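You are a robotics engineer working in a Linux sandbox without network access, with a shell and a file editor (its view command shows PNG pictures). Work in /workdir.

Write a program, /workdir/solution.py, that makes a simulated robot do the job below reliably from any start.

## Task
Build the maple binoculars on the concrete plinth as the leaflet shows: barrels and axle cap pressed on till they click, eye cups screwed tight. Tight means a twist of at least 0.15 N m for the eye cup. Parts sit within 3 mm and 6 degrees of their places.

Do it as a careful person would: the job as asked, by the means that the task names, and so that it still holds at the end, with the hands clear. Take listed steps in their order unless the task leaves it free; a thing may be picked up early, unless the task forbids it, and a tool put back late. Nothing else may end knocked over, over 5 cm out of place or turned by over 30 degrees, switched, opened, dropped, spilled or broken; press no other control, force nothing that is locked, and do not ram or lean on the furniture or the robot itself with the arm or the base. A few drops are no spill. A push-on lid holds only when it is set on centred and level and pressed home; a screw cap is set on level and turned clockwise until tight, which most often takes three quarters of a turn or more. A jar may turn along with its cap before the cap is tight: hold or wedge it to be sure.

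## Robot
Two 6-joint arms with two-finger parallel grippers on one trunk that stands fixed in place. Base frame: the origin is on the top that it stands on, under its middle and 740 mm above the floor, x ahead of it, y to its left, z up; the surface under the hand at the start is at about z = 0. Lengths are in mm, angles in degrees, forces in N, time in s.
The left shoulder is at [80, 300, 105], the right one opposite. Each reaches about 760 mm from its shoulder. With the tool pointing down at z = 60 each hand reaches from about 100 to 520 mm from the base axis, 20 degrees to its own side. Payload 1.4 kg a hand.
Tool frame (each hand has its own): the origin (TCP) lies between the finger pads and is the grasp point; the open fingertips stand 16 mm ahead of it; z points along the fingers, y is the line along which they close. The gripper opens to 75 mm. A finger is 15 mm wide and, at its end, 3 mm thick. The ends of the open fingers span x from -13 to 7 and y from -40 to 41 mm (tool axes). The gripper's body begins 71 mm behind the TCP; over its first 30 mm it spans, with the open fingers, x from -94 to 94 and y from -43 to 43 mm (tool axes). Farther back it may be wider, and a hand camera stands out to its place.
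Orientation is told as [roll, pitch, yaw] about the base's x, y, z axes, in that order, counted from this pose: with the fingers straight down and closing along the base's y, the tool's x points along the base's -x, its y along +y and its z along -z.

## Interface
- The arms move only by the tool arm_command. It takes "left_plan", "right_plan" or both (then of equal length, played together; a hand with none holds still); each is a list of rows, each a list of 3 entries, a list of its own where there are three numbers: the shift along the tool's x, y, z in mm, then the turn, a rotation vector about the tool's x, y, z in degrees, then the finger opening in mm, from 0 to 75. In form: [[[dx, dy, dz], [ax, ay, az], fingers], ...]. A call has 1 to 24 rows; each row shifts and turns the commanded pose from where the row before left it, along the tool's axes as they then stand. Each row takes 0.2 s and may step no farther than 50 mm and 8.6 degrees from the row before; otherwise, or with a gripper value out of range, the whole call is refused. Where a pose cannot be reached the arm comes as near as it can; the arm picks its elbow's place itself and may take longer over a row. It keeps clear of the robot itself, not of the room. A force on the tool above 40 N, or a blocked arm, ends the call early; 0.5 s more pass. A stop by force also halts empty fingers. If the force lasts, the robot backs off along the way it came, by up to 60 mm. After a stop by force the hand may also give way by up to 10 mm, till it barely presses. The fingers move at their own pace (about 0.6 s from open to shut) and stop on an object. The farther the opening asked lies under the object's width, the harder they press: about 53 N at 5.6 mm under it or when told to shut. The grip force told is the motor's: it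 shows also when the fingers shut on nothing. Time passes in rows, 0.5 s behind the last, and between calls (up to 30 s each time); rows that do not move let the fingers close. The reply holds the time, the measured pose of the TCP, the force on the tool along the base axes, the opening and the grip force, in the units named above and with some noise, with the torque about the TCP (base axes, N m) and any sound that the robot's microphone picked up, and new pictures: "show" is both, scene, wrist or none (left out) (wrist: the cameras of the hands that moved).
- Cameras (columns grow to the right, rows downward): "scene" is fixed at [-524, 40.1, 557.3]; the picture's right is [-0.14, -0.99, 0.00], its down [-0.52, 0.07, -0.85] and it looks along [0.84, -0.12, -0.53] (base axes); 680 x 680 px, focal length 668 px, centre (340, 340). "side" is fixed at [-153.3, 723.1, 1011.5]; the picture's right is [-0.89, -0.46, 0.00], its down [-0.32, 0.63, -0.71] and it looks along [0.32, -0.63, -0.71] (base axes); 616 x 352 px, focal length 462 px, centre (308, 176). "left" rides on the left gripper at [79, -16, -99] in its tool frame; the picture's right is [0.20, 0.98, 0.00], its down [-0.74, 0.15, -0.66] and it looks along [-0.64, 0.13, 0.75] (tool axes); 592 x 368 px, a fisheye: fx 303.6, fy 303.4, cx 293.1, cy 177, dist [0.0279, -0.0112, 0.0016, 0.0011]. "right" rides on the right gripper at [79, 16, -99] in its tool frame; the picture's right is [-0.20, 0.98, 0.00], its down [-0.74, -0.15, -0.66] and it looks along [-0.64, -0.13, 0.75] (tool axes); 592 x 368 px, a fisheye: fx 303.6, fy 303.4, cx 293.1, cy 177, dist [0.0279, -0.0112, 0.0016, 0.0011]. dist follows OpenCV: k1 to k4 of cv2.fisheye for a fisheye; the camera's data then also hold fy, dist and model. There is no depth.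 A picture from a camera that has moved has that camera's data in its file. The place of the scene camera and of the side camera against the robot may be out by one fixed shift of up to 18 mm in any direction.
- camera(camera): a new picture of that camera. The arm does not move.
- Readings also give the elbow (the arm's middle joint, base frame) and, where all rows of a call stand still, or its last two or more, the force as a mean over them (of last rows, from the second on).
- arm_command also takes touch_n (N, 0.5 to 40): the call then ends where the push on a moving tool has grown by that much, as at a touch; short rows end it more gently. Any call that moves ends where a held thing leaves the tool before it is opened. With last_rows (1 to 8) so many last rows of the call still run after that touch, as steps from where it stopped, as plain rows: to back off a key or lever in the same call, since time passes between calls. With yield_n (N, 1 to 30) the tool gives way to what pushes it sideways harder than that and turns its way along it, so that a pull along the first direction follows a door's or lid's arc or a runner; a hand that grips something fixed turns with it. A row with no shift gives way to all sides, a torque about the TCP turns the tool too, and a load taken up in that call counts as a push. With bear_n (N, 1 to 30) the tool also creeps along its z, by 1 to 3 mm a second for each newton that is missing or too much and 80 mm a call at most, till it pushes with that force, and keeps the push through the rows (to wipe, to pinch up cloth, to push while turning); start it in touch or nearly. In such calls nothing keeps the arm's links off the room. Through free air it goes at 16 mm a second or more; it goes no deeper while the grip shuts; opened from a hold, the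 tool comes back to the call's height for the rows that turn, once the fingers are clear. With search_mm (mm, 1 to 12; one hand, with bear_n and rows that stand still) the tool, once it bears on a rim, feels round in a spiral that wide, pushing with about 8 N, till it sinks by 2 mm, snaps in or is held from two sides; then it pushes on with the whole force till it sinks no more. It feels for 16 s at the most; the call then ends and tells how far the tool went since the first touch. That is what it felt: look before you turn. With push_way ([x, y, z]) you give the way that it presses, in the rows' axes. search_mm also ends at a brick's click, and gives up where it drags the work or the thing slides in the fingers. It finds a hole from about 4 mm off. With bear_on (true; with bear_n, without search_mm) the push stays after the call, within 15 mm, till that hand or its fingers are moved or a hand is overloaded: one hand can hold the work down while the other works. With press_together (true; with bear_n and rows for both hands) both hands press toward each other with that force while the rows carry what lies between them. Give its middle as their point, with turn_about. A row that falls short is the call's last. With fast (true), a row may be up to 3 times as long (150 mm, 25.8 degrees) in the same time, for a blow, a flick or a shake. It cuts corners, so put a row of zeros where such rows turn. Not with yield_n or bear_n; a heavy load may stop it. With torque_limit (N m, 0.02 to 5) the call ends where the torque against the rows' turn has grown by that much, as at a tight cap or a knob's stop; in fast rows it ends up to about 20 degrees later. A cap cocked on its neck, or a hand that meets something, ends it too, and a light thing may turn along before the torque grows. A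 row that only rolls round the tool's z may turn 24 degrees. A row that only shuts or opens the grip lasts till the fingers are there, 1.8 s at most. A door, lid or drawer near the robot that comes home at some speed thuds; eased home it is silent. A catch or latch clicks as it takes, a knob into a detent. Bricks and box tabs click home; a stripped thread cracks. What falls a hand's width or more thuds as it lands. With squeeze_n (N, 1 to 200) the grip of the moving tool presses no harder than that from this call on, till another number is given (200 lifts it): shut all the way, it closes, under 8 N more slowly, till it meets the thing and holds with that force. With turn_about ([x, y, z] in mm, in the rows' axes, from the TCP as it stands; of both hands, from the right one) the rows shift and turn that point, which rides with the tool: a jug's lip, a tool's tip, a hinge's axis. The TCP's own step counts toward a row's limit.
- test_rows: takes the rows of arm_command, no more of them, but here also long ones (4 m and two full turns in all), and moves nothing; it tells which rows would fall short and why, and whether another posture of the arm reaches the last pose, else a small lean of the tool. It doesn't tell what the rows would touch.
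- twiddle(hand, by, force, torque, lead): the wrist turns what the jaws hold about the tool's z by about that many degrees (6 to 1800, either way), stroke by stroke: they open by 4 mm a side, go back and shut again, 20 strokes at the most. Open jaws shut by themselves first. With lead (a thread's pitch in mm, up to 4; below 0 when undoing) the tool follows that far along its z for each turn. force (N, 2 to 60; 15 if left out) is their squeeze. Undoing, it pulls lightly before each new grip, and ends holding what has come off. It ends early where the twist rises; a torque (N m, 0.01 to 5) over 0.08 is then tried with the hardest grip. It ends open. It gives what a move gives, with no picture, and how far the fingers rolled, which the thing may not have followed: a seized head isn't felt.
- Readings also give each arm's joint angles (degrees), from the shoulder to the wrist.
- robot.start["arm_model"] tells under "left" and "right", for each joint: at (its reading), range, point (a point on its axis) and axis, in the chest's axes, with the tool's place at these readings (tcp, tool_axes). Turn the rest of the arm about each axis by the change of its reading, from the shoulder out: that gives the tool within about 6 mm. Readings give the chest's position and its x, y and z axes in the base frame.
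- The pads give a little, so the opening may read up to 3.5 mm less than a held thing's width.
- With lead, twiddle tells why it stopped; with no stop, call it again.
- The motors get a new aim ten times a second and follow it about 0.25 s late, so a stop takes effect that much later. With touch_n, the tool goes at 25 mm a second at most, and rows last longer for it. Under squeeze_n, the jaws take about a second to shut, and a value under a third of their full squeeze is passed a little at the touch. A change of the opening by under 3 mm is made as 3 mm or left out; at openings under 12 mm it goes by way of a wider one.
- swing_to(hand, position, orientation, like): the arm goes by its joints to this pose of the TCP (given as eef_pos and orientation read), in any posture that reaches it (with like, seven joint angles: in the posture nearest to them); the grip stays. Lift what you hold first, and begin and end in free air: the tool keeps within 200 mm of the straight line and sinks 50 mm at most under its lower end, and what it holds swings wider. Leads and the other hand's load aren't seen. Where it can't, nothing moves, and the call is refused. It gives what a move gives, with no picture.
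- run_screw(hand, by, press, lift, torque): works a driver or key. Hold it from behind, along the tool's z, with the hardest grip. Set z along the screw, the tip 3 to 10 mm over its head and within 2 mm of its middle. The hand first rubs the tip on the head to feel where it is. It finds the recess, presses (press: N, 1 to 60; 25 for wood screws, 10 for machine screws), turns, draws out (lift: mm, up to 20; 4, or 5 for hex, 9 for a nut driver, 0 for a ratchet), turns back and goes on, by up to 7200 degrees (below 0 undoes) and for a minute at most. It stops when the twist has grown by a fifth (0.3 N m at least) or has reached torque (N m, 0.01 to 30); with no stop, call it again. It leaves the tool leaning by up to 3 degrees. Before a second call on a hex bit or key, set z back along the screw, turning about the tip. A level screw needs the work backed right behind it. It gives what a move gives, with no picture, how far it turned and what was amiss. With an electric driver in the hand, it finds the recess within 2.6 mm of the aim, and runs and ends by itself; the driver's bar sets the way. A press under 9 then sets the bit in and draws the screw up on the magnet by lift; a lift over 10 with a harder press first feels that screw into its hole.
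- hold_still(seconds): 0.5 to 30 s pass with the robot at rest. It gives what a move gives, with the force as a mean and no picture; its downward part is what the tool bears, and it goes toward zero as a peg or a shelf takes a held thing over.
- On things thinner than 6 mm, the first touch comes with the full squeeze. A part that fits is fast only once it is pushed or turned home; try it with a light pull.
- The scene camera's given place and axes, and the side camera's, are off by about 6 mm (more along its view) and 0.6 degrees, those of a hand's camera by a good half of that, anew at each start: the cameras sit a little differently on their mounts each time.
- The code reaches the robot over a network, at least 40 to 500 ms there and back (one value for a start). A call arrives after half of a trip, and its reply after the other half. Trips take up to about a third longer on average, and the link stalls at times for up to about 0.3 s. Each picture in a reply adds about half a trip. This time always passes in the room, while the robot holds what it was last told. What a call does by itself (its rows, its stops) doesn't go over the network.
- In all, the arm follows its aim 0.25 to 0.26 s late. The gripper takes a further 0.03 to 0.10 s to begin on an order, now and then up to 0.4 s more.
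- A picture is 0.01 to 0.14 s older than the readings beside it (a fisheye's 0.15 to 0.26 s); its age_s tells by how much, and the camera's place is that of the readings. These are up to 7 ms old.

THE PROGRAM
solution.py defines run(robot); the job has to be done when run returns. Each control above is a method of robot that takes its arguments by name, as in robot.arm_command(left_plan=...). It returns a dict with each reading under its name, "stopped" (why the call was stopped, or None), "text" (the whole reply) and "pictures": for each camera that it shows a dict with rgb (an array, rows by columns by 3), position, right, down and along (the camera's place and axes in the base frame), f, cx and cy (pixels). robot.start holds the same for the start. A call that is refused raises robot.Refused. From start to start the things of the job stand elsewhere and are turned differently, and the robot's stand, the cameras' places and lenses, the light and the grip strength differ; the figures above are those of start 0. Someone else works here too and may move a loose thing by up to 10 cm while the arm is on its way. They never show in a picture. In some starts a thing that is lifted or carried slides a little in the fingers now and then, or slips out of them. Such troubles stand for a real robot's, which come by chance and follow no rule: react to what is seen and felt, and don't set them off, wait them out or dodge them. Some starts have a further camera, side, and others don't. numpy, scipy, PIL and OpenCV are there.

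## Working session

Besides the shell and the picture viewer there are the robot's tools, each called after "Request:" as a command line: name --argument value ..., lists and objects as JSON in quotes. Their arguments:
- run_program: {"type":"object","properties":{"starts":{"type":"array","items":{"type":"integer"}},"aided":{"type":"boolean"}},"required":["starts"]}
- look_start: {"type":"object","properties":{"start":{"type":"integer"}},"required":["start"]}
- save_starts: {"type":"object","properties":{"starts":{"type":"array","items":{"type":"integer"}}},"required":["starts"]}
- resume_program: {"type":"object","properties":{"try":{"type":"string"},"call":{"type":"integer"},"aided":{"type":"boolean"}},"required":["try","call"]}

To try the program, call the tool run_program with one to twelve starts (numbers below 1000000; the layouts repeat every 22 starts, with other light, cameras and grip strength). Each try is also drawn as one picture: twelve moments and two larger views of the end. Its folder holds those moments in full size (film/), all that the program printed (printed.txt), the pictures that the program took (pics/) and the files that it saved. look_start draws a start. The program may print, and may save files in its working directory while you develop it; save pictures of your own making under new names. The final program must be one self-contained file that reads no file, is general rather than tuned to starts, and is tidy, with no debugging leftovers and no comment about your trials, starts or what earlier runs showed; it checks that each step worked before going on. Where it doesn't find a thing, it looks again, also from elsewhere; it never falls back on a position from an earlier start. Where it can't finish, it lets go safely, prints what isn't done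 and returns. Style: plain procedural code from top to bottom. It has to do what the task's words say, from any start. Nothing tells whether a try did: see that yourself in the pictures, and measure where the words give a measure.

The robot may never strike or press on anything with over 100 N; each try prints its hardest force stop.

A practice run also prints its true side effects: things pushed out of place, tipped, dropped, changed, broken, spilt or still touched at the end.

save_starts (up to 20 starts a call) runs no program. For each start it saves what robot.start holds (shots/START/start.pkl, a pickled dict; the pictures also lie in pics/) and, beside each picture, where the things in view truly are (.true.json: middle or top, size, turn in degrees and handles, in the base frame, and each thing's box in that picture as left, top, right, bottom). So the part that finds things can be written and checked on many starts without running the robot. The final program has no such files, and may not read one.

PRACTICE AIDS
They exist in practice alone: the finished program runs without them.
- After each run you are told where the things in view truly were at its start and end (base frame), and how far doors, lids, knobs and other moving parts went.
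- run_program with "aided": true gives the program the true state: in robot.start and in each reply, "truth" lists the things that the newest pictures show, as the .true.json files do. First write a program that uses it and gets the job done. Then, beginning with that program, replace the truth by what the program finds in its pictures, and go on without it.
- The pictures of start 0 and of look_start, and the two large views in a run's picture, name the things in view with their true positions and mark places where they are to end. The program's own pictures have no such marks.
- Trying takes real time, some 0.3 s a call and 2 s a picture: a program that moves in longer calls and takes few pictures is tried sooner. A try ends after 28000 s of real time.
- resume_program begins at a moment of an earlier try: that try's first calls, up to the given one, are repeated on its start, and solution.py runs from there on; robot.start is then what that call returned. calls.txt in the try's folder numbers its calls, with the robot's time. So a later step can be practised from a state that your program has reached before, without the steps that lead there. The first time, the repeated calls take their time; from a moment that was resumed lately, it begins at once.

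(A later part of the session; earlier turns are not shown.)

```bash
cd /workdir; cat src/4_find.py src/5_move.py
```

```text
# ---------------------------------------------------------------- finding parts

def named(name):
    return [part for part in job.parts if part.name == name]


def lacking():
    return [name for name in SHAPES if len(named(name)) < (2 if name in PAIRED else 1)]


def add_part(name, pose):
    number = min(set(range(MOST_PARTS)) - {part.number for part in job.parts})
    part = Record(name=name, form=SHAPES[name], pose=pose, number=number, holder=None, built=False,
                  slot=slice(2 * ERRORS + 6 * number, 2 * ERRORS + 6 * number + 6))
    job.parts.append(part)
    level = 0.15 if slant(pose) < 1 else 1.0
    reset_doubt(part, [40, 40, level, level, level, 10])
    return part


def known(part):
    return any(other is part for other in job.parts)


def forget(part):
    job.parts[:] = [other for other in job.parts if other is not part]
    set_doubt(part.slot, np.zeros(6))


def rests(name):
    """The poses in which a part is looked for, each with the period of its turn about the vertical."""
    form = SHAPES[name]
    found = [(np.eye(4), form.period)]
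    if form.lying and (name == "barrel" or name in job.dropped):
        found.append((shift(z=form.lying[1]) @ turn(1, form.lying[0]), 360))
    return found


def guesses(view, blob, name, blind):
    """The poses of a kind of part that cover a patch of colour best, each with its overlap."""
    form = SHAPES[name]
    rows, columns = np.nonzero(blob)
    centre, to_camera, found = np.array([columns.mean(), rows.mean()]), inv(view.pose), []
    for rest, period in rests(name):
        middle = apply(rest, np.vstack(form.body)).mean(0)
        aim = on_level(view, centre, middle[2])
        if norm(aim - view.pose[:3, 3]) > 30 * form.size:
            continue
        for yaw in range(0, max(period, 1), 12):
            pose = shift(*aim[:2]) @ turn(2, yaw) @ shift(*-middle[:2]) @ rest
            mask = silhouette(view, form.body, to_camera @ pose)
            moments = cv2.moments(mask & ~blind, True)
            if not 0.5 < moments["m00"] / len(rows) < 2:
                continue
            pose[:3, 3] += aim - on_level(view, np.array([moments["m10"], moments["m01"]]) / moments["m00"], middle[2])
            mask = silhouette(view, form.body, to_camera @ pose)
            whole, mask = cv2.countNonZero(mask), mask & ~blind
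            if cv2.countNonZero(mask) > 0.6 * whole:
                found.append((cv2.countNonZero(mask & blob) / cv2.countNonZero(mask | blob), name, pose))
    return sorted(found, key=lambda guess: -guess[0])[:3]


def band_round(mask):
    return cv2.dilate(mask, np.ones((13, 13))) > cv2.dilate(mask, np.ones((7, 7)))


def table_round(view, mask, blind):
    """The share of bare table in a band round a mask."""
    around = band_round(mask) & (blind == 0)
    return np.mean(view.colours[around] == COLOUR_INDEX["table"]) if around.any() else 0


WARM = ("maple", "walnut", "red")


def warm_colour(view, blob):
    """Tells the warm colours apart by a whole patch, since glare makes single pixels look alike."""
    table = view.tone[band_round(blob) & (view.colours == COLOUR_INDEX["table"])]
    light = np.log(view.tone[blob > 0] / np.median(table, 0))
    red, green = np.percentile([light[:, 0] - light[:, 1], light[:, 1]], 75, axis=1)
    return "red" if red > 0.78 else "walnut" if red - 0.3 * green > 0.43 else "maple"


def identify(view, blob, colour, blind):
    """Adds the part that a patch of colour shows, if it plainly shows one that is lacking."""
    if all(SHAPES[name].colour != colour for name in lacking()):
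        return
    found = [guess for name, form in SHAPES.items() if form.colour == colour
             for guess in guesses(view, blob, name, blind) if guess[0] > 0.6]
    if not any(name in lacking() for _, name, _ in found):
        return
    scored = []
    for overlap, name, pose in found:
        part = add_part(name, pose)
        fit = try_part(view, part, farthest=3)
        forget(part)
        if fit and fit.share > 0.55:
            scored.append((overlap + fit.share, name, view.pose @ fit.pose, pose, fit))
    if not scored:
        return
    score, name, _, pose, fit = max(scored, key=lambda entry: entry[0])
    rival = max([entry[0] for entry in scored if entry[1] != name], default=0)
    on_table = table_round(view, silhouette(view, SHAPES[name].body, fit.pose), blind) > 0.55
    if name in lacking() and on_table and score > 1.35 and score > rival + 0.12:
        use_fit(view, add_part(name, pose), fit)


def patches(view):
    """The patches of colour that stand alone on the table and may be lacking parts, and where nothing can be told."""
    blind = view.hand.copy()
    for thing in job.parts + job.leaflet:
        if in_picture(view, thing):
            blind |= cv2.dilate(silhouette(view, thing.form.hulls, seen_pose(view, thing)), np.ones((5, 5)))
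    found = []
    for colours in sorted({WARM if SHAPES[name].colour in WARM else (SHAPES[name].colour,) for name in lacking()}):
        mask = np.isin(view.colours, [COLOUR_INDEX[colour] for colour in colours]).astype(np.uint8) & ~blind
        mask = cv2.morphologyEx(mask, cv2.MORPH_OPEN, np.ones((3, 3)))
        for contour in cv2.findContours(mask, cv2.RETR_EXTERNAL, cv2.CHAIN_APPROX_SIMPLE)[0]:
            if within(view, contour[:, 0], 1).mean() > 0.8:
                blob = cv2.drawContours(np.zeros_like(blind), [contour], 0, 1, -1)
                if table_round(view, blob, blind) > 0.4:
                    colour = warm_colour(view, blob) if colours is WARM else colours[0]
                    found.append(Record(area=cv2.countNonZero(blob), colour=colour, blob=blob, pixel=contour.mean(0)[0]))
    return sorted(found, key=lambda patch: -patch.area), blind


def discover(view):
    """Looks in a hand's picture for the parts that are not known yet, the large patches first."""
    found, blind = patches(view)
    for patch in found:
        if patch.area > 60:
            identify(view, patch.blob, patch.colour, blind)


# ---------------------------------------------------------------- keeping clear

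BOARD_WIDTH, BOARD_LENGTH, BOARD_LEAN = 422, 303, 30
BOARD = shape("grey", [solid(0, BOARD_LENGTH + 4, 1, x=(0, 30), y=BOARD_WIDTH / 2)])
STAND = shape("grey", [solid(0, 60, 1, x=(40, 192), y=BOARD_WIDTH / 2), solid(60, 200, 1, x=(120, 192), y=BOARD_WIDTH / 2)])
POST = shape("grey", [solid(0, 40, 54), solid(40, 90, 44)])
POLE = shape("grey", [solid(0, 600, 30)])
ARM_BASE = shape("grey", [solid(0, 6, 5, x=(-45, 45), y=100), solid(6, 150, 50)])
KEEP_OUT = [solid(0, 60, 47, y=72), solid(60, 80, 36, y=72)]  # round an arm's base; the robot goes no nearer
OWN_CIRCLE = 300  # no wall stands this near to an arm's base
TALLEST_PART = 78
ROOM = 14  # kept round the hand and what it carries on their way


def fixture(form, pose):
    return Record(form=form, pose=pose, holder=None, built=True)


def held_by(arm):
    return next((part for part in job.parts if part.holder is arm), None)


def arm_balls(arm, joints, opening, laden=True):
    """Centres, radii, and the number of those that go with the hand, for an array of postures."""
    poses = chain(true_base(arm), joints)
    hand = arm.balls[:, :4] + np.outer(arm.balls[:, 4], [0, opening / 2, 0, 0])
    part = held_by(arm)
    if part and laden:
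        hand = np.vstack([hand, np.c_[apply(mount(arm) @ part.pose, part.form.balls[:, :3]), part.form.balls[:, 3]]])
    groups = [(6, hand)] + list(LINK_BALLS.items())
    return (np.concatenate([apply(poses[:, link], balls[:, :3]) for link, balls in groups], 1),
            np.concatenate([balls[:, 3] for _, balls in groups]), len(hand))


def clearance(arm, joints, opening, ignore=(), laden=True):
    """For each posture, the least room between the arm and all else; 40 stands for plenty."""
    centres, radii, in_hand = arm_balls(arm, joints, opening, laden)
    room = np.minimum(centres[..., 2] - radii + np.where(radii < 6, 8, 0), 40)
    to_wall = (job.walls[:, 2] - centres[..., :2] @ job.walls[:, :2].T).min(-1)
    room = np.minimum(room, np.maximum(to_wall, OWN_CIRCLE - norm(centres[..., :2] - arm.base[:2, 3], axis=-1)) - radii)
    own = centres[:, :in_hand, None] - centres[:, None, in_hand:in_hand + len(LINK_BALLS[1]):2]
    room[:, :in_hand] = np.minimum(room[:, :in_hand], norm(own, axis=-1).min(-1) - radii[:in_hand] - 45)
    as_read = arm_balls(arm, joints - arm.error[ZERO], opening, False)
    bare = as_read[0][:, :as_read[2]] - arm.error[:3]
    allowed = np.minimum(distance_to(KEEP_OUT, bare - arm.base[:3, 3]), distance_to(POST.layers, bare) - 8)
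    room[:, :as_read[2]] = np.minimum(room[:, :as_read[2]], allowed - radii[:as_read[2]])
    squares = (centres ** 2).sum(-1)
    for thing in job.parts + job.fixtures + job.leaflet + job.planned:
        if thing.holder or any(thing is other for other in ignore):
            continue
        middle = apply(thing.pose, thing.form.middle)
        near = squares - 2 * centres @ middle + middle @ middle < (thing.form.size + radii + 30) ** 2
        if thing.form is ARM_BASE and norm(thing.pose[:3, 3] - arm.base[:3, 3]) < 1:
            near[:, in_hand:] = False
        if near.any():
            distance = distance_to(thing.form.layers, apply(inv(thing.pose), centres[near]))
            radius = radii[np.nonzero(near)[1]]
            room[near] = np.minimum(room[near], distance - radius - (0 if thing.built else np.minimum(radius / 2, 5)))
    other = other_arm(arm)
    far, far_radii, _ = arm_balls(other, other.rest[None], 75, False)
    far, far_radii, big = far[0, far_radii > 3], far_radii[far_radii > 3], radii > 3
    apart = np.sqrt(np.abs(squares[:, big, None] - 2 * centres[:, big] @ far.T + (far ** 2).sum(1))) - far_radii
    room[:, big] = np.minimum(room[:, big], apart.min(-1) - radii[big] - 40)
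    return room.min(1)


def lowest(arm, joints):
    """For each posture, the height of the lowest point of the hand and what it carries."""
    centres, radii, in_hand = arm_balls(arm, joints, 75)
    return (centres[:, :in_hand, 2] - radii[:in_hand]).min(1)


def other_arm(arm):
    return next(other for other in job.arms.values() if other is not arm)


STRIDE = np.array([3.5, 3.5, 3.5, 6, 6, 7.5])  # degrees of each joint for a row


def between(start, end, pace=1.0):
    """The postures from start (left out) to end, at most pace strides apart."""
    count = int(np.abs((end - start) / STRIDE).max() / pace) + 1
    return np.linspace(start, end, count + 1)[1:]


def route(arm, start, goal, opening):
    """Postures that lead from start to goal without touching anything, above the loose parts where the ends allow."""
    at_ends = clearance(arm, np.array([start, goal]), opening)
    floor = min(TALLEST_PART + 5, lowest(arm, np.array([start, goal])).min() - 5)

    def clear(a, b):
        for pace in (2, 0.35):
            path = between(a, b, pace)
            off_ends = [np.abs((path - end) / STRIDE).max(1) for end in (start, goal)]
            need = np.min([np.full(len(path), ROOM)] + [room - 2 + off for room, off in zip(at_ends, off_ends)], 0)
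            if lowest(arm, path).min() < floor or (clearance(arm, path, opening) < need).any():
                return False
        return True

    if clear(start, goal):
        return [goal]
    leaving, arriving = [], []
    for scatter in (1, 2, 4, 7):
        share = job.random.uniform(-0.1, 1.1, (150, 1)).clip(0, 1)
        stops = start + share * (goal - start) + scatter * (
            job.random.normal(size=(150, 6)) * [3, 5, 5, 6, 5, 8] + [0, -5, 0, 0, 0, 0])
        stops = stops[(slack(arm, stops) > 4) & (lowest(arm, stops) > floor)]
        stops = stops[clearance(arm, stops, opening) > ROOM + 5] if len(stops) else stops
        for stop in sorted(stops, key=lambda s: norm((s - start) / STRIDE) + norm((s - goal) / STRIDE))[:25]:
            from_start, to_goal = clear(start, stop), clear(stop, goal)
            if from_start and to_goal:
                return [stop, goal]
            leaving += [stop] * from_start
            arriving += [stop] * to_goal
        pairs = sorted(itertools.product(leaving, arriving), key=lambda pair: norm((pair[0] - pair[1]) / STRIDE))
        for first, second in pairs[:25]:
            if clear(first, second):
                return [first, second, goal]
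    raise Trouble(f"the {arm.name} arm finds no free way")


# ---------------------------------------------------------------- moving

# A command has to lead a joint: by its friction, by more of that for each N m of load, and by its sag for each N m.
RUB, DRAG, SAG = range(3)
LEAD_MEAN = np.array([[0.6, 0.5, 0.5, 1.25, 1.15, 0.9], [0, 0.14, 0.14, 0, 0, 0], [0, -0.04, -0.04, -0.15, 0, 0]])
LEAD_SPREAD = np.array([[0.1, 0.1, 0.1, 0.2, 0.2, 0.15], [0, 0.02, 0.02, 0, 0, 0], [0, 0.02, 0.02, 0.15, 0.15, 0]])

# A joint cannot be led by less than a few tenths of a degree. A short pulse beyond KICK moves it by smaller steps.
KICK = np.array([0.95, 1.0, 1.0, 1.7, 1.6, 1.2])
KICK_YIELD = 0.45  # degrees of movement for each degree of pulse
KICK_SCATTER = np.array([0.5, 0.5, 0.5, 0.25, 0.17, 0.17])  # as a share of the step
JOINTS = np.arange(6)


def take_readings(reply):
    """Follows the joint readings, less the give of the links. Pictures set them more finely."""
    for arm in job.arms.values():
        angles = np.delete(reply[arm.name + "_joint angles"], 2) - [0, 0, 0, 0, 90, 0]
        angles[[0, 4, 5]] *= -np.sign(arm.base[1, 3])
        arm.strain = np.zeros(6) if arm.aim is None else arm.aim - angles
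        arm.read = arm.read + (angles - GIVE * arm.strain) - arm.told
        arm.told, arm.width = angles - GIVE * arm.strain, reply[arm.name + "_gripper_width"]
    return reply


def anchor(arm):
    """Rows count from the commanded pose, which is unknown after a stop: this sets it where the arm stands."""
    pose = chain(arm.base, arm.read)[6]
    level = pose @ DOWN
    angles = [np.arctan2(level[2, 1], level[2, 2]), -np.arcsin(level[2, 0]), np.arctan2(level[1, 0], level[0, 0])]
    arm.aim, arm.sent = arm.read.copy(), pose
    take_readings(job.robot.swing_to(hand=arm.name, position=pose[:3, 3].tolist(),
                                     orientation=(np.array(angles) / DEG).tolist()))


def command(arm, aims, opening=None, **options):
    """Plays commanded joint angles as rows, then sets a new opening. Where it ends early, arm.aim is None.

    The rows are rounded as the robot rounds them, so that their sum stays its commanded pose.
    """
    if arm.aim is None:
        anchor(arm)
    aims, rows = list(np.clip(aims, LOWEST + 0.2, HIGHEST - 0.2)), []
    for start, end in zip([arm.aim] + aims, aims):
        step = gap(arm.sent, chain(arm.base, end)[6])
        count = int(max(norm(step[:3]) / 44, norm(step[3:]) / 8)) + 1
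        for pose in chain(arm.base, np.linspace(start, end, count + 1)[1:])[:, 6]:
            step = inv(arm.sent) @ pose
            rows.append([step[:3, 3].round(1).tolist(), rotvec(step).round(2).tolist(), arm.opening])
            arm.sent = arm.sent @ nudge(np.eye(4), np.ravel(rows[-1][:2]))
    if opening is not None:
        arm.opening = float(np.clip(opening, 0, 75))
        rows.append([[0, 0, 0], [0, 0, 0], arm.opening])
    for first in range(0, len(rows), 24):
        arm.aim = None
        reply = job.robot.arm_command(**{arm.name + "_plan": rows[first:first + 24]}, **options)
        if reply["stopped"] or any("out of reach" in key for key in reply):
            break
        arm.aim = aims[-1]
    return take_readings(reply)


def rest_aim(arm, joints):
    """The command under which the joints stand unstrained in this true posture."""
    return joints - joint_error(arm, joints - arm.error[ZERO]) + arm.lead[SAG] * loads(joints)


def friction(arm, joints):
    """How far a command has to lead each joint to keep it moving."""
    return arm.lead[RUB] + arm.lead[DRAG] * np.abs(loads(joints))


def leading(arm, path):
    """The commands that lead the joints through true postures, and the way that each joint went last."""
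    before, way, aims = posture(arm), np.zeros(6), []
    for point in path:
        moving = np.abs(point - before) > 0.02
        way, before = np.where(moving, np.sign(point - before), way), np.where(moving, point, before)
        aims.append(rest_aim(arm, before) + way * friction(arm, before))
    return aims, way


def drive(arm, path, **options):
    """Moves through true postures and eases off at the end."""
    aims, way = leading(arm, path)
    command(arm, aims + aims[-1:] * 2 + [rest_aim(arm, path[-1])], **options)
    return way


def learn_lead(arm, way, miss):
    """A Kalman update of the arm's leads, from how far the joints that went this way have fallen short."""
    load = loads(arm.read)
    rates = np.hstack([np.diag(way), np.diag(way * np.abs(load)), np.diag(np.abs(way) * load)])
    doubt = arm.lead_doubt + np.diag(LEAD_SPREAD.ravel() ** 2) / 200
    gain = doubt @ rates.T @ inv(rates @ doubt @ rates.T + 0.3 ** 2 * np.eye(6))
    arm.lead += (gain @ np.clip(miss, -0.8, 0.8)).reshape(3, 6)
    arm.lead_doubt = doubt - gain @ rates @ doubt


def free_move(arm, path):
    """A move that meets nothing, and so shows how far the joints lag."""
    start = posture(arm)
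    way = drive(arm, path)
    if arm.aim is None:
        raise Trouble(f"the {arm.name} arm was stopped on its way")
    learn_lead(arm, way * (way * (path[-1] - start) > 1), path[-1] - posture(arm))


def travel(arm, goal):
    path, start = [], posture(arm)
    for stop in route(arm, start, goal, max(arm.width, 0 if held_by(arm) else arm.opening)):
        ease = np.linspace(0, 1, int(1.3 * len(between(start, stop))) + 2)[1:, None]
        path += list(start + (stop - start) * (1 - np.cos(np.pi * ease)) / 2)
        start = stop
    free_move(arm, path)


def glide(arm, joints, point, goal, pace):
    """Postures, pace mm apart, that take a point of the hand (a pose in the tool's axes) straight to a goal.

    Where a joint is at its limit, the hand leans instead.
    """
    base, weights, path = true_base(arm), np.array([1, 1, 1, 0.7, 0.7, 0.7]), []
    low, high = LOWEST + 1.7 + arm.error[ZERO], HIGHEST - 1.7 + arm.error[ZERO]
    start = chain(base, joints)[6] @ point
    step = gap(start, goal)
    for share in np.linspace(0, 1, int(max(norm(step[:3]), 2 * norm(step[3:])) / pace) + 2)[1:]:
        for _ in range(4):
            poses = chain(base, joints)
            now = poses[6] @ point
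            miss = gap(now, nudge(start, share * step)) * weights
            rates = jacobian(poses, now[:3, 3]) * weights[:, None]
            for _ in range(2):
                change = np.linalg.solve(rates.T @ rates + 0.05 * np.eye(6), rates.T @ miss)
                rates = rates * ~(((joints >= high) & (change > 0)) | ((joints <= low) & (change < 0)))
            joints = np.clip(joints + np.clip(change, -5, 5), low, high)
        path.append(joints)


def inch(arm, change):
    """A small step of some joints."""
    read, start, way = arm.read, posture(arm), np.sign(change)
    end = rest_aim(arm, start + change)
    if np.abs(change).max() > 0.8:
        drive(arm, [start + change * (np.abs(change) > 0.4)])
        return
    rows = (way > 0).astype(int), JOINTS
    pulse = way * (arm.kick[rows] + arm.lead[DRAG] * np.abs(loads(start))) + change / KICK_YIELD
    command(arm, [rest_aim(arm, start) + pulse, end, end])
    arm.read = np.where((way == 0) & (np.abs(arm.read - read) < 0.15), read, arm.read)
    short = np.clip(way * (start + change - posture(arm)), -0.3, 0.3)
    arm.kick[rows] = np.clip(arm.kick[rows] + 0.4 * short / KICK_YIELD, KICK - 0.6, KICK + 0.6)


JOINT_SETS = grid(*[(0, 1)] * 6)[1:]


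def amend(arm, now, goal, weights):
    """Inches a pose that goes with the hand towards its goal, by the set of joints that promises most."""
    miss = weights @ gap(now, goal)
    rates = weights @ jacobian(chain(true_base(arm), posture(arm)), now[:3, 3])
    used = rates * JOINT_SETS[:, None]
    changes = np.linalg.solve(used.transpose(0, 2, 1) @ used + 0.1 * np.eye(6), (miss @ used)[..., None])[..., 0]
    scatter = (0.06 * JOINT_SETS + KICK_SCATTER * np.minimum(np.abs(changes), 0.6)) * norm(rates, axis=0)
    beyond = slack(arm, posture(arm) + changes) < min(1.7, slack(arm, posture(arm)) - 0.01)
    caution = 0.7 if norm(miss) < 2.5 else 0.2
    inch(arm, changes[np.argmin(norm(miss - changes @ rates.T, axis=1) ** 2 + caution * norm(scatter, axis=1) ** 2 + 100 * beyond)])


def settle(arm, point, goal, weights, tries=10):
    """Inches a point of the hand (a pose in the tool's axes) to its goal. Gives the weighted miss that is left."""
    for attempt in range(tries + 1):
        now = tool_pose(arm) @ point
        miss = norm(weights @ gap(now, goal))
        if miss < 1 + 0.025 * attempt ** 2 or attempt == tries:
            return miss
        amend(arm, now, goal, weights)


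def relax(arm):
    command(arm, [rest_aim(arm, posture(arm))] * 2)


def set_fingers(arm, opening):
    command(arm, [rest_aim(arm, posture(arm))], opening)


def look(arm):
    """Takes a picture with the hand's camera and learns all that it shows."""
    view = new_view(job.robot.camera(camera=arm.name)["pictures"][arm.name], arm.name)
    arm.read = view.read
    absorb(view)
    if lacking():
        discover(view)
    return view
```

```bash
cd /workdir; cat src/6_survey.py src/7_hand.py
```

```text
# ---------------------------------------------------------------- the table

CELL = 8
CELL_AXES = np.arange(-300, 1100, CELL), np.arange(-1000, 900, CELL)
CELLS = grid(*CELL_AXES, [0])
MAP_SHAPE = tuple(len(axis) for axis in CELL_AXES)


def cell_colours(view, z=0):
    """The colour that each cell of the table shows at the height z (-1 if it is not in view), and its pixel."""
    pixels = project(view, apply(inv(view.pose), CELLS + z * UP))
    open_to = within(view, pixels, 2) & (sample(view.hand, pixels) == 0)
    return np.where(open_to, sample(view.colours, pixels).astype(int), -1), pixels


def bare_cells(view):
    colours, pixels = cell_colours(view)
    plain = cv2.erode((view.colours == COLOUR_INDEX["table"]).astype(np.uint8), np.ones((3, 3)))
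    return (colours >= 0) & (sample(plain, pixels) > 0) & (norm(CELLS - view.pose[:3, 3], axis=1) < 4 * view.pose[2, 3])


def map_table(views):
    """Outlines the table top. Its sides that face away from the robot count as walls."""
    bare = np.any([bare_cells(view) for view in views], 0).reshape(MAP_SHAPE).astype(np.uint8)
    _, labels, sizes, _ = cv2.connectedComponentsWithStats(cv2.morphologyEx(bare, cv2.MORPH_OPEN, np.ones((4, 4))))
    cells = CELLS[((labels > 0) & (sizes[labels, 4] > 0.1 * sizes[1:, 4].max())).ravel(), :2]
    sides = ConvexHull(cells).equations
    job.inland = -(CELLS[:, :2] @ sides[:, :2].T + sides[:, 2]).max(1)
    job.walls = sides[sides[:, 0] > -0.3] * [1, 1, -1] - [0, 0, 5]


def board_pose(x, y, yaw):
    return shift(x, y) @ turn(2, yaw) @ turn(1, BOARD_LEAN)


def find_leaflet(views):
    """Places the leaflet's board where the pictures show white on it and bare table round its foot."""
    def evidence(z):
        white, bare = np.zeros((2, len(CELLS)), np.float32)
        for view in views:
            colours, pixels = cell_colours(view, z)
            bright = np.log(sample(view.tone[..., 1], pixels)) > view.light + 0.25
            white += (colours > 0) & (colours <= COLOUR_INDEX["concrete"]) & bright
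            bare += colours == COLOUR_INDEX["table"]
        return (np.minimum(white, 3) / 3 - 3 * np.minimum(bare, 2) / 2).reshape(MAP_SHAPE), np.minimum(bare, 1).reshape(MAP_SHAPE)

    across = np.linspace(-0.48, 0.48, 13) * BOARD_WIDTH
    probes = [(evidence(z)[0], grid([z * np.tan(BOARD_LEAN * DEG) + 4], across)) for z in (10, 60, 120, 190, 250)]
    around = np.vstack([grid([-8, -24], across), grid([10, 40], np.array([-1, 1]) * (BOARD_WIDTH / 2 + 12))])
    probes.append((evidence(0)[1], around))
    best = (-np.inf, None)
    for yaw in np.arange(-80, 80, 1.5):
        score = np.zeros(MAP_SHAPE, np.float32)
        for image, points in probes:
            for step in np.round(points @ turn(2, yaw)[:2, :2].T / CELL).astype(int):
                score += np.roll(image, -step, (0, 1))
        score = np.where(job.inland > 0, score.ravel(), -np.inf)
        if score.max() > best[0]:
            best = (score.max(), (*CELLS[score.argmax(), :2], yaw))
    x, y, yaw = best[1]
    job.leaflet = [fixture(BOARD, board_pose(x, y, yaw)), fixture(STAND, shift(x, y) @ turn(2, yaw))]


def free_room(ignore=None):
    """How far each cell of the table top lies from its edge and from all that stands on it."""
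    room, top = job.inland.copy(), job.inland > 0
    for thing in job.parts + job.fixtures + job.leaflet:
        if not thing.holder and thing is not ignore:
            for z in (5, 25):
                room[top] = np.minimum(room[top], distance_to(thing.form.layers, apply(inv(thing.pose), CELLS[top] + z * UP)))
    return room


def label_sign(views):
    """How plainly the pictures show the red label on the plinth's -y side (above 0) or on its +y side."""
    plinth, total = named("plinth")[0], 0
    for view, side in itertools.product(views, (-1, 1)):
        place_camera(view)
        pose, redness = seen_pose(view, plinth), []
        for along in (np.arange(-18, 19, 4), np.r_[-70:-39:6, 40:71:6]):
            points = grid(along, [side * 45.4], (13, 16, 19))
            pixels = project(view, apply(pose, points[in_sight(view, plinth, pose, points)]))
            if len(pixels) > 12:
                tone = sample(view.tone, pixels)
                redness.append(np.percentile(np.log(tone[:, 0] / tone[:, 1]), 60))
        eye = inv(pose)[:3, 3]
        if len(redness) == 2 and side * unit(eye)[1] > 0.3:
            total -= side * np.clip((redness[0] - redness[1] - 0.1) / 0.1, -1, 2) * min(1, 300 / norm(eye))
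    return total


# ---------------------------------------------------------------- looking round

def outlook(arm, azimuth, radius, z, tilt, aside=0, roll=0):
    """Postures with the hand at a place round the arm's base. Angles count towards the robot's middle."""
    inward = -np.sign(arm.base[1, 3])
    hand = turn(1, -np.asarray(tilt)) @ DOWN @ turn(0, inward * np.asarray(aside)) @ turn(2, inward * np.asarray(roll))
    hand[..., 0, 3], hand[..., 2, 3] = radius, z
    return solve(np.eye(4), turn(2, inward * np.asarray(azimuth)) @ hand)


def park(arm):
    """Draws the arm back over its own base."""
    rests = outlook(arm, np.array([0, -20, -40, 20]), 150, 165, 5)
    arm.rest = rests[np.argmax(np.minimum(clearance(arm, rests, 75), 25))]
    if np.abs(arm.rest - posture(arm)).max() > 3:
        travel(arm, arm.rest)


def draw_back(arm):
    """The first move, when nothing is known of the room: straight back towards the base."""
    arm.rest = np.r_[posture(arm)[0], outlook(arm, 0, 150, 165, 5)[1:]]
    free_move(arm, between(posture(arm), arm.rest))


def look_round(arm):
    """Pictures from close to the arm's base, turned every way so that its errors show."""
    views = []
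    for place in ((25, 175, 160, 5, 0, 0), (40, 190, 190, 20, 10, 15), (60, 165, 150, 0, 0, -15),
                  (80, 200, 200, 25, -10, 10), (50, 215, 230, 35, 15, 40), (30, 160, 150, 0, -20, -35),
                  (5, 140, 135, -10, 0, 0), (-10, 210, 220, 30, 0, -25), (-40, 170, 170, 10, 15, 20)):
        goal = outlook(arm, *place)
        if slack(arm, goal) > 2 and clearance(arm, goal[None], 75)[0] > ROOM and lowest(arm, goal[None])[0] > TALLEST_PART + 10:
            travel(arm, goal)
            views.append(look(arm))
    park(arm)
    return views


def survey():
    """Learns each arm's errors on its own map of the parts, then makes one map from all the pictures."""
    views = []
    for arm in job.arms.values():
        draw_back(arm)
    for arm in job.arms.values():
        views += look_round(arm)
        for part in list(job.parts):
            forget(part)
    job.doubt *= 2
    for view in views + views:
        absorb(view)
        discover(view)
    fixed = [new_view(picture, name) for name, picture in job.robot.start["pictures"].items() if name not in job.arms]
    map_table(views + fixed)
    find_leaflet(views)
    job.surveyed = True
    search(views + fixed)
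    face_label(views)


def face_label(views):
    """Turns the plinth's axes so that the label is on its -y side, with more pictures if need be."""
    plinth = named("plinth")[0]
    for x, y in ((0, 90), (0, -90), (60, 60), (-60, -60), (60, -60), (-60, 60)):
        if abs(label_sign(views)) > 1.5:
            break
        views = views + look_over(np.exp(-norm(CELLS - apply(plinth.pose, np.array([x, y, 0])), axis=1) / 15))
    if abs(label_sign(views)) < 0.5:
        raise Trouble("the plinth's label is not to be seen")
    plinth.pose = plinth.pose @ turn(2, 0 if label_sign(views) > 0 else 180)


def best_outlooks(weights):
    """Arms and free postures from which a picture shows most of the weighted cells well, the best first."""
    chosen = job.random.choice(len(CELLS), 200, p=weights / weights.sum())
    found = []
    for arm in job.arms.values():
        places = grid(np.arange(-75, 110, 15), np.arange(130, 660, 55), (125, 170, 230), (-15, 5, 25, 45), (0,), (-45, 0, 45))
        goals = outlook(arm, *places.T)
        goals = goals[slack(arm, goals) > 4]
        tools = tool_pose(arm, goals)
        gain = well_seen(arm.view, apply(inv(tools @ mount(arm)), CELLS[chosen])).sum(1)
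        gain *= tools[:, 1, 3] * np.sign(arm.base[1, 3]) > -60
        gain /= 1 + np.abs((goals - posture(arm)) / STRIDE).max(1) / 60 + 0.5 * (arm is not job.working)
        order = np.argsort(-gain)[:400]
        order = order[(clearance(arm, goals[order], 75) > 25) & (lowest(arm, goals[order]) > TALLEST_PART + 15)][:4]
        found += [(gain[i], arm, goals[i]) for i in order]
    return [entry[1:] for entry in sorted(found, key=lambda entry: -entry[0])]


def look_over(weights):
    """Takes a picture of the weighted cells. Gives a list of that view, or an empty one if no arm gets there."""
    for arm, goal in best_outlooks(weights):
        try:
            take_over(arm)
            arm.opening = 75.0
            travel(arm, goal)
        except Trouble:
            continue
        return [look(arm)]
    return []


def well_seen(view, seen):
    """How good a picture gives of points in the camera's axes, from 0 to 1."""
    pixels = project(view, seen)
    open_to = within(view, pixels, 25) & (sample(cv2.dilate(view.hand, np.ones((31, 31))), pixels) == 0)
    return open_to * np.clip((400 - norm(seen, axis=-1)) / 150, 0, 1)


def hints(view):
    """How strongly each cell is suggested by a patch of about the size and colour of a lacking part."""
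    strength = np.zeros(len(CELLS))
    for patch in patches(view)[0]:
        spot = on_level(view, patch.pixel, 8)
        size = np.sqrt(patch.area / np.pi) * norm(spot - view.pose[:3, 3]) / view.focal[0]
        if any(SHAPES[name].colour == patch.colour and 0.35 < size / SHAPES[name].size < 1.3 for name in lacking()):
            strength += np.exp(-(norm(CELLS - spot, axis=1) / 25) ** 2)
    return strength


def search(views, near=None, tries=25):
    """Looks where the pictures hint at a part or have not shown bare table, till no part is lacking."""
    interest = np.ones(len(CELLS)) if near is None else 0.01 + np.exp(-(norm(CELLS[:, :2] - near[:2], axis=1) / 120) ** 2)
    interest *= np.min([norm(CELLS - arm.base[:3, 3], axis=1) for arm in job.arms.values()], 0) < 760
    hinted = [(view, hints(view)) for view in views if lacking()]
    for view in views:
        interest *= np.where(bare_cells(view), 0.05 if view.arm else 0.3, 1)
    for _ in range(tries):
        if not lacking():
            return
        weights = (interest + 30 * sum(strength for _, strength in hinted)) * (free_room() > 15)
        known = lacking()
        for view in look_over(weights):
            left = np.where(bare_cells(view), 0.03, 1 - 0.7 * well_seen(view, apply(inv(view.pose), CELLS)))
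            interest *= left
            hinted = [(old, strength * left * (lacking() == known or hints(old) > 0.01)) for old, strength in hinted]
            hinted.append((view, 0.3 * left * hints(view)))
    if lacking():
        raise Trouble("not found: " + ", ".join(lacking()))


def take_over(arm):
    """Gets the other arm out of the way of this one."""
    if job.working is not arm:
        park(other_arm(arm))
    job.working = arm


# ---------------------------------------------------------------- ways to hold a part

PINCH = shift(0.7, 0, 10)  # the point between the pads that is put on a part's axis
ALL_ROUND = np.arange(0, 360, 15)
TILTS = (-42, -36, -30, -24, -12, 0, 10, 17, 25, 35, 44, 49)


def site(width, tips, x=0, yaws=ALL_ROUND, cost=0):
    """A place to grip an upright part: its width there, the fingertips' height, and the ways the hand may face."""
    return Record(width=width, tips=tips, x=x, yaws=yaws, cost=cost)


SITES = {
    "lens hood": [site(56, 13)],
    "lens": [site(41, 6.5)],
    "barrel": [site(15.8, 55)],
    "bridge": [site(42, 2, yaws=(0, 180)), site(6.6, 35, cost=4)],
    "prism housing": [site(48, 10, yaws=(0, 180)), site(6.6, 38, x=20, cost=4)],
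    "yoke": [site(30.2, 2, x=x, yaws=(0, 180), cost=abs(x) / 8) for x in (0, -14, 14, -29, 29)],
    "focus ring": [site(26.4, 2.5)],
    "dioptre ring": [site(26.4, 2.5)],
    "axle cap": [site(16.2, 3)],
    "long eyepiece": [site(24.2, 8)],
    "short eyepiece": [site(24.2, 3)],
    "eye cup": [site(31, 8)],
}


def lies(pose):
    return slant(pose) > 45


def lying_pose(form, x, y, yaw):
    return shift(x, y, form.lying[1]) @ turn(2, yaw) @ turn(1, form.lying[0])


def site_tools(place, yaws, tilts):
    """Tool poses, in the part's axes, with the lowest corner of the fingertips at the site's height."""
    tools = shift(place.x) @ pointing(yaws, tilts) @ inv(PINCH)
    tools[..., 2, 3] += place.tips + 6 * np.cos(tilts * DEG) + 6.3 * np.abs(np.sin(tilts * DEG))
    return tools


def grips(part, pose):
    """The ways to grip a part that rests at this pose, in groups of one width: tool poses in the part's axes."""
    if lies(pose):
        rolls, yaws, tilts = grid((-30, -15, 0, 15, 30), (0, 180), np.arange(-40, 56, 6)).T
        z = 16 if part.name == "barrel" else part.form.height / 2
        level = inv(pose) @ shift(*apply(pose, z * UP)) @ turn(2, heading(pose[:, 2]))
        width = -2 * side_distance(next(layer for layer in part.form.layers if layer.z1 > z), z * UP)
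        return [Record(tools=turn(2, rolls) @ level @ pointing(yaws, tilts) @ inv(PINCH), width=width,
                       tilts=tilts, cost=(rolls / 20) ** 2)]
    groups = []
    for place in SITES[part.name]:
        yaws, tilts = grid(place.yaws, TILTS).T
        groups.append(Record(tools=site_tools(place, yaws, tilts), width=place.width, tilts=tilts,
                             cost=place.cost + ((tilts - 10) / 20) ** 2))
    return groups


def wide(width):
    return min(width + 18, 75)


def away(tools):
    """The direction in which the hand comes and goes."""
    return unit(UP - tools[..., :3, 2])


def hand_cost(arm, tools, opening, rise=0, ignore=()):
    """How awkward it is for the hand to stand at these poses, to leave them, and to come down on them by rise.

    At the top of the rise it may lean by a few degrees.
    """
    poses = np.stack([tools] * 4)
    poses[1:, :, 2, 3] += np.array([3, 3, 3 + rise])[:, None]
    poses[2, :, :3, 3] += 20 * away(tools)
    joints = solve(true_base(arm), poses)
    margins, room = slack(arm, joints), np.zeros(len(tools))
    margin = (margins + np.array([0, 0, 4, 4])[:, None]).min(0)
    for stage in joints[1:4 if rise else 3]:
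        fine = np.flatnonzero((margin > 2) & (room >= 0))
        if len(fine):
            clear = clearance(arm, stage[fine], opening, ignore, laden=False)
            room[fine] = np.where(clear < 3, -1, np.maximum(room[fine], 20 / np.maximum(clear, 3)))
    return np.where((margin > 2) & (room >= 0), room + 25 / np.maximum(margin, 2), np.inf)


def holds(part, pose, ignore=()):
    """The grips by which the arms can take a part from this pose, each with its cost."""
    found = []
    for arm, group in itertools.product(job.arms.values(), grips(part, pose)):
        tools = pose @ group.tools
        cost = group.cost + hand_cost(arm, tools, wide(group.width), ignore=[part, *ignore])
        for tool in job.failed_grips:
            cost += 8 * np.exp(-norm((tools - tool)[:, :3] * [2, 2, 2, 0.03], axis=(1, 2)))
        order = [i for i in np.argsort(cost) if np.isfinite(cost[i])]
        if not part.form.period and not lies(pose):
            order = list({group.tilts[i]: i for i in order[::-1]}.values())
        if order:
            found.append(Record(arm=arm, tools=group.tools[order], cost=cost[order], width=group.width))
    return found


def cheapest(options):
    return min((option for option in options if option), key=lambda option: option.cost, default=None)


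def best_grip(part, ways, goals, rise=0, ignore=()):
    """Of these ways to take a part, the easiest that also takes it to one of the goals; or None."""
    options = []
    for way in ways:
        tools = (goals[:, None] @ way.tools).reshape(-1, 4, 4)
        cost = hand_cost(way.arm, tools, way.width + 10, rise, [part, *ignore]).reshape(len(goals), -1) + way.cost
        cost += np.array([(slant(goal) / 15) ** 2 * (not lies(goal)) for goal in goals])[:, None]
        goal, tool = np.unravel_index(cost.argmin(), cost.shape)
        if np.isfinite(cost.min()):
            options.append(Record(part=part, arm=way.arm, tool=way.tools[tool], width=way.width, goal=goals[goal],
                                  cost=cost.min() + (way.arm is not job.working)))
    return cheapest(options)


# ---------------------------------------------------------------- taking and leaving

def in_hand(part):
    """A held part's pose in the tool's axes."""
    return mount(part.holder) @ part.pose


def lead_point(arm):
    """The point of the hand that matters: the held part's origin, or the pinch of the fingers."""
    return in_hand(held_by(arm)) if held_by(arm) else PINCH


def straight(arm, goal, pace=4):
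    """The postures that take the hand's lead point straight to a pose."""
    return glide(arm, posture(arm), lead_point(arm), goal, pace)


def way_off(arm, joints, ignore=()):
    """Postures that lead from these joints into free air, or as far as there is room."""
    tool = tool_pose(arm, joints)
    direction = UP if held_by(arm) else away(tool)
    path = glide(arm, joints, lead_point(arm), shift(*120 * direction) @ tool @ lead_point(arm), 10.1)
    room = clearance(arm, np.vstack([joints, path]), arm.opening, ignore, laden=False)
    free = (clearance(arm, path, arm.opening) > ROOM + 6) & (lowest(arm, path) > TALLEST_PART + 10)
    cramped = room[2:] < min(room[:2].min() - 1, 8)
    return path[:np.argmax(np.r_[free[:-1] | cramped, True]) + 1]


def way_to(arm, goal, ignore=()):
    """Postures that take the hand's lead point from free air to just short of a pose."""
    joints = solve(true_base(arm), goal @ inv(lead_point(arm)))
    if slack(arm, joints) < -8:
        raise Trouble(f"the {arm.name} arm does not reach")
    return way_off(arm, glide(arm, joints, lead_point(arm), goal, 10)[-1], ignore)[::-1]


def leave(arm):
    """Takes the hand from where it has worked into free air."""
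    free_move(arm, way_off(arm, posture(arm)))


def sight(arm, part, within_mm=12):
    """Looks at a part, which has to be where it is thought to be."""
    before = part.pose
    job.last_place = before[:3, 3]
    view = look(arm)
    if not known(part) or part.number not in view.seen and colour_share(view, part, seen_pose(view, part), "table") > 0.15:
        forget(part)
        raise Trouble(f"the {part.name} is not where it was")
    if norm(gap(before, part.pose)[:3]) > within_mm:
        raise Trouble(f"the {part.name} has moved")


def weighing(axes, tolerances):
    """Weights for a miss, from tolerances along and about these axes."""
    return block_diag(axes[:3, :3].T, axes[:3, :3].T) / np.array(tolerances, float)[:, None]


def surround(grip):
    """Brings the open fingers round a part."""
    arm, part = grip.arm, grip.part
    tool = part.pose @ grip.tool
    drive(arm, straight(arm, shift(z=1.5) @ tool @ PINCH))
    if settle(arm, PINCH, tool @ PINCH, weighing(turn(2, heading(tool[:, 1])), [1.5, 1.2, 0.9, 1.5, 1.2, 2])) > 4:
        raise Trouble(f"the hand does not get round the {part.name}")


def pick(grip):
    """Grips a part, measures how it sits in the hand, and lifts it."""
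    arm, part = grip.arm, grip.part
    job.failed_grips.append(part.pose @ grip.tool)
    take_over(arm)
    arm.opening = wide(grip.width)
    travel(arm, way_to(arm, part.pose @ grip.tool @ PINCH, [part])[0])
    sight(arm, part)
    free_move(arm, way_to(arm, part.pose @ grip.tool @ PINCH, [part]))
    sight(arm, part)
    surround(grip)
    set_fingers(arm, 0)
    if not grip.width - 5 < arm.width < grip.width + 2:
        add_doubt(part, [5, 5, 0, 0, 0, 10])
        set_fingers(arm, wide(grip.width))
        raise Trouble(f"the grip on the {part.name} has failed")
    job.failed_grips.pop()
    arm.opening = max(grip.width - 10, 0)
    tool = tool_pose(arm)
    part.pose = shift(*tool[:2, 1] * (tool[:3, 1] @ (tool - part.pose @ grip.tool)[:3, 3])) @ part.pose
    add_doubt(part, [1, 1, 0.1, 0.7, 0.7, 3])
    view = look(arm)
    by_state = seen_by_state(view, part)
    doubt = by_state @ job.doubt @ by_state.T
    part.pose, part.holder, part.width, part.planned = seen_pose(view, part), arm, arm.width, grip.goal @ grip.tool
    set_doubt(part.slot, np.zeros(6))
    job.doubt[part.slot, part.slot] = doubt
    leave(arm)


def feel_hold(arm):
    """Makes sure that the part is still in the hand."""
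    part = held_by(arm)
    if arm.width < part.width - 3:
        job.dropped.add(part.name)
        job.last_place = world_pose(part)[:3, 3]
        forget(part)
        raise Trouble(f"the {part.name} has slipped out")


def check_hold(arm):
    feel_hold(arm)
    look(arm)


def let_go(arm, pose, spreads):
    """Opens the hand. The part is expected to come to rest at this pose."""
    feel_hold(arm)
    part = held_by(arm)
    part.pose, part.holder = pose, None
    reset_doubt(part, spreads)
    set_fingers(arm, part.width + 12)


def touch_down(part, pose):
    """The pose lowered or raised till the part touches the table."""
    return shift(z=-apply(pose, part.form.skin)[:, 2].min()) @ pose


def put_down(arm):
    """Sets the held part on the table as planned. A part that leans a little rights itself."""
    part = held_by(arm)

    def lowered():
        return touch_down(part, part.planned @ in_hand(part))

    travel(arm, way_to(arm, lowered())[0])
    check_hold(arm)
    free_move(arm, way_to(arm, lowered()))
    check_hold(arm)
    for _ in range(3):
        height = apply(world_pose(part), part.form.skin)[:, 2].min()
        if height > 0.7:
            drive(arm, straight(arm, shift(z=-height - 2) @ world_pose(part)))
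    pose = world_pose(part)
    if lies(pose):
        rest = lying_pose(part.form, *pose[:2, 3], heading(pose[:, 2]))
    else:
        rest = shift(*pose[:2, 3]) @ turn(2, heading(pose[:, 0]))
    scatter = 3 + abs(slant(pose) - slant(rest)) / 3
    let_go(arm, rest, [scatter, scatter, 0.15, 0.15, 0.15, scatter])
    leave(arm)
    sight(arm, part, 30)
```

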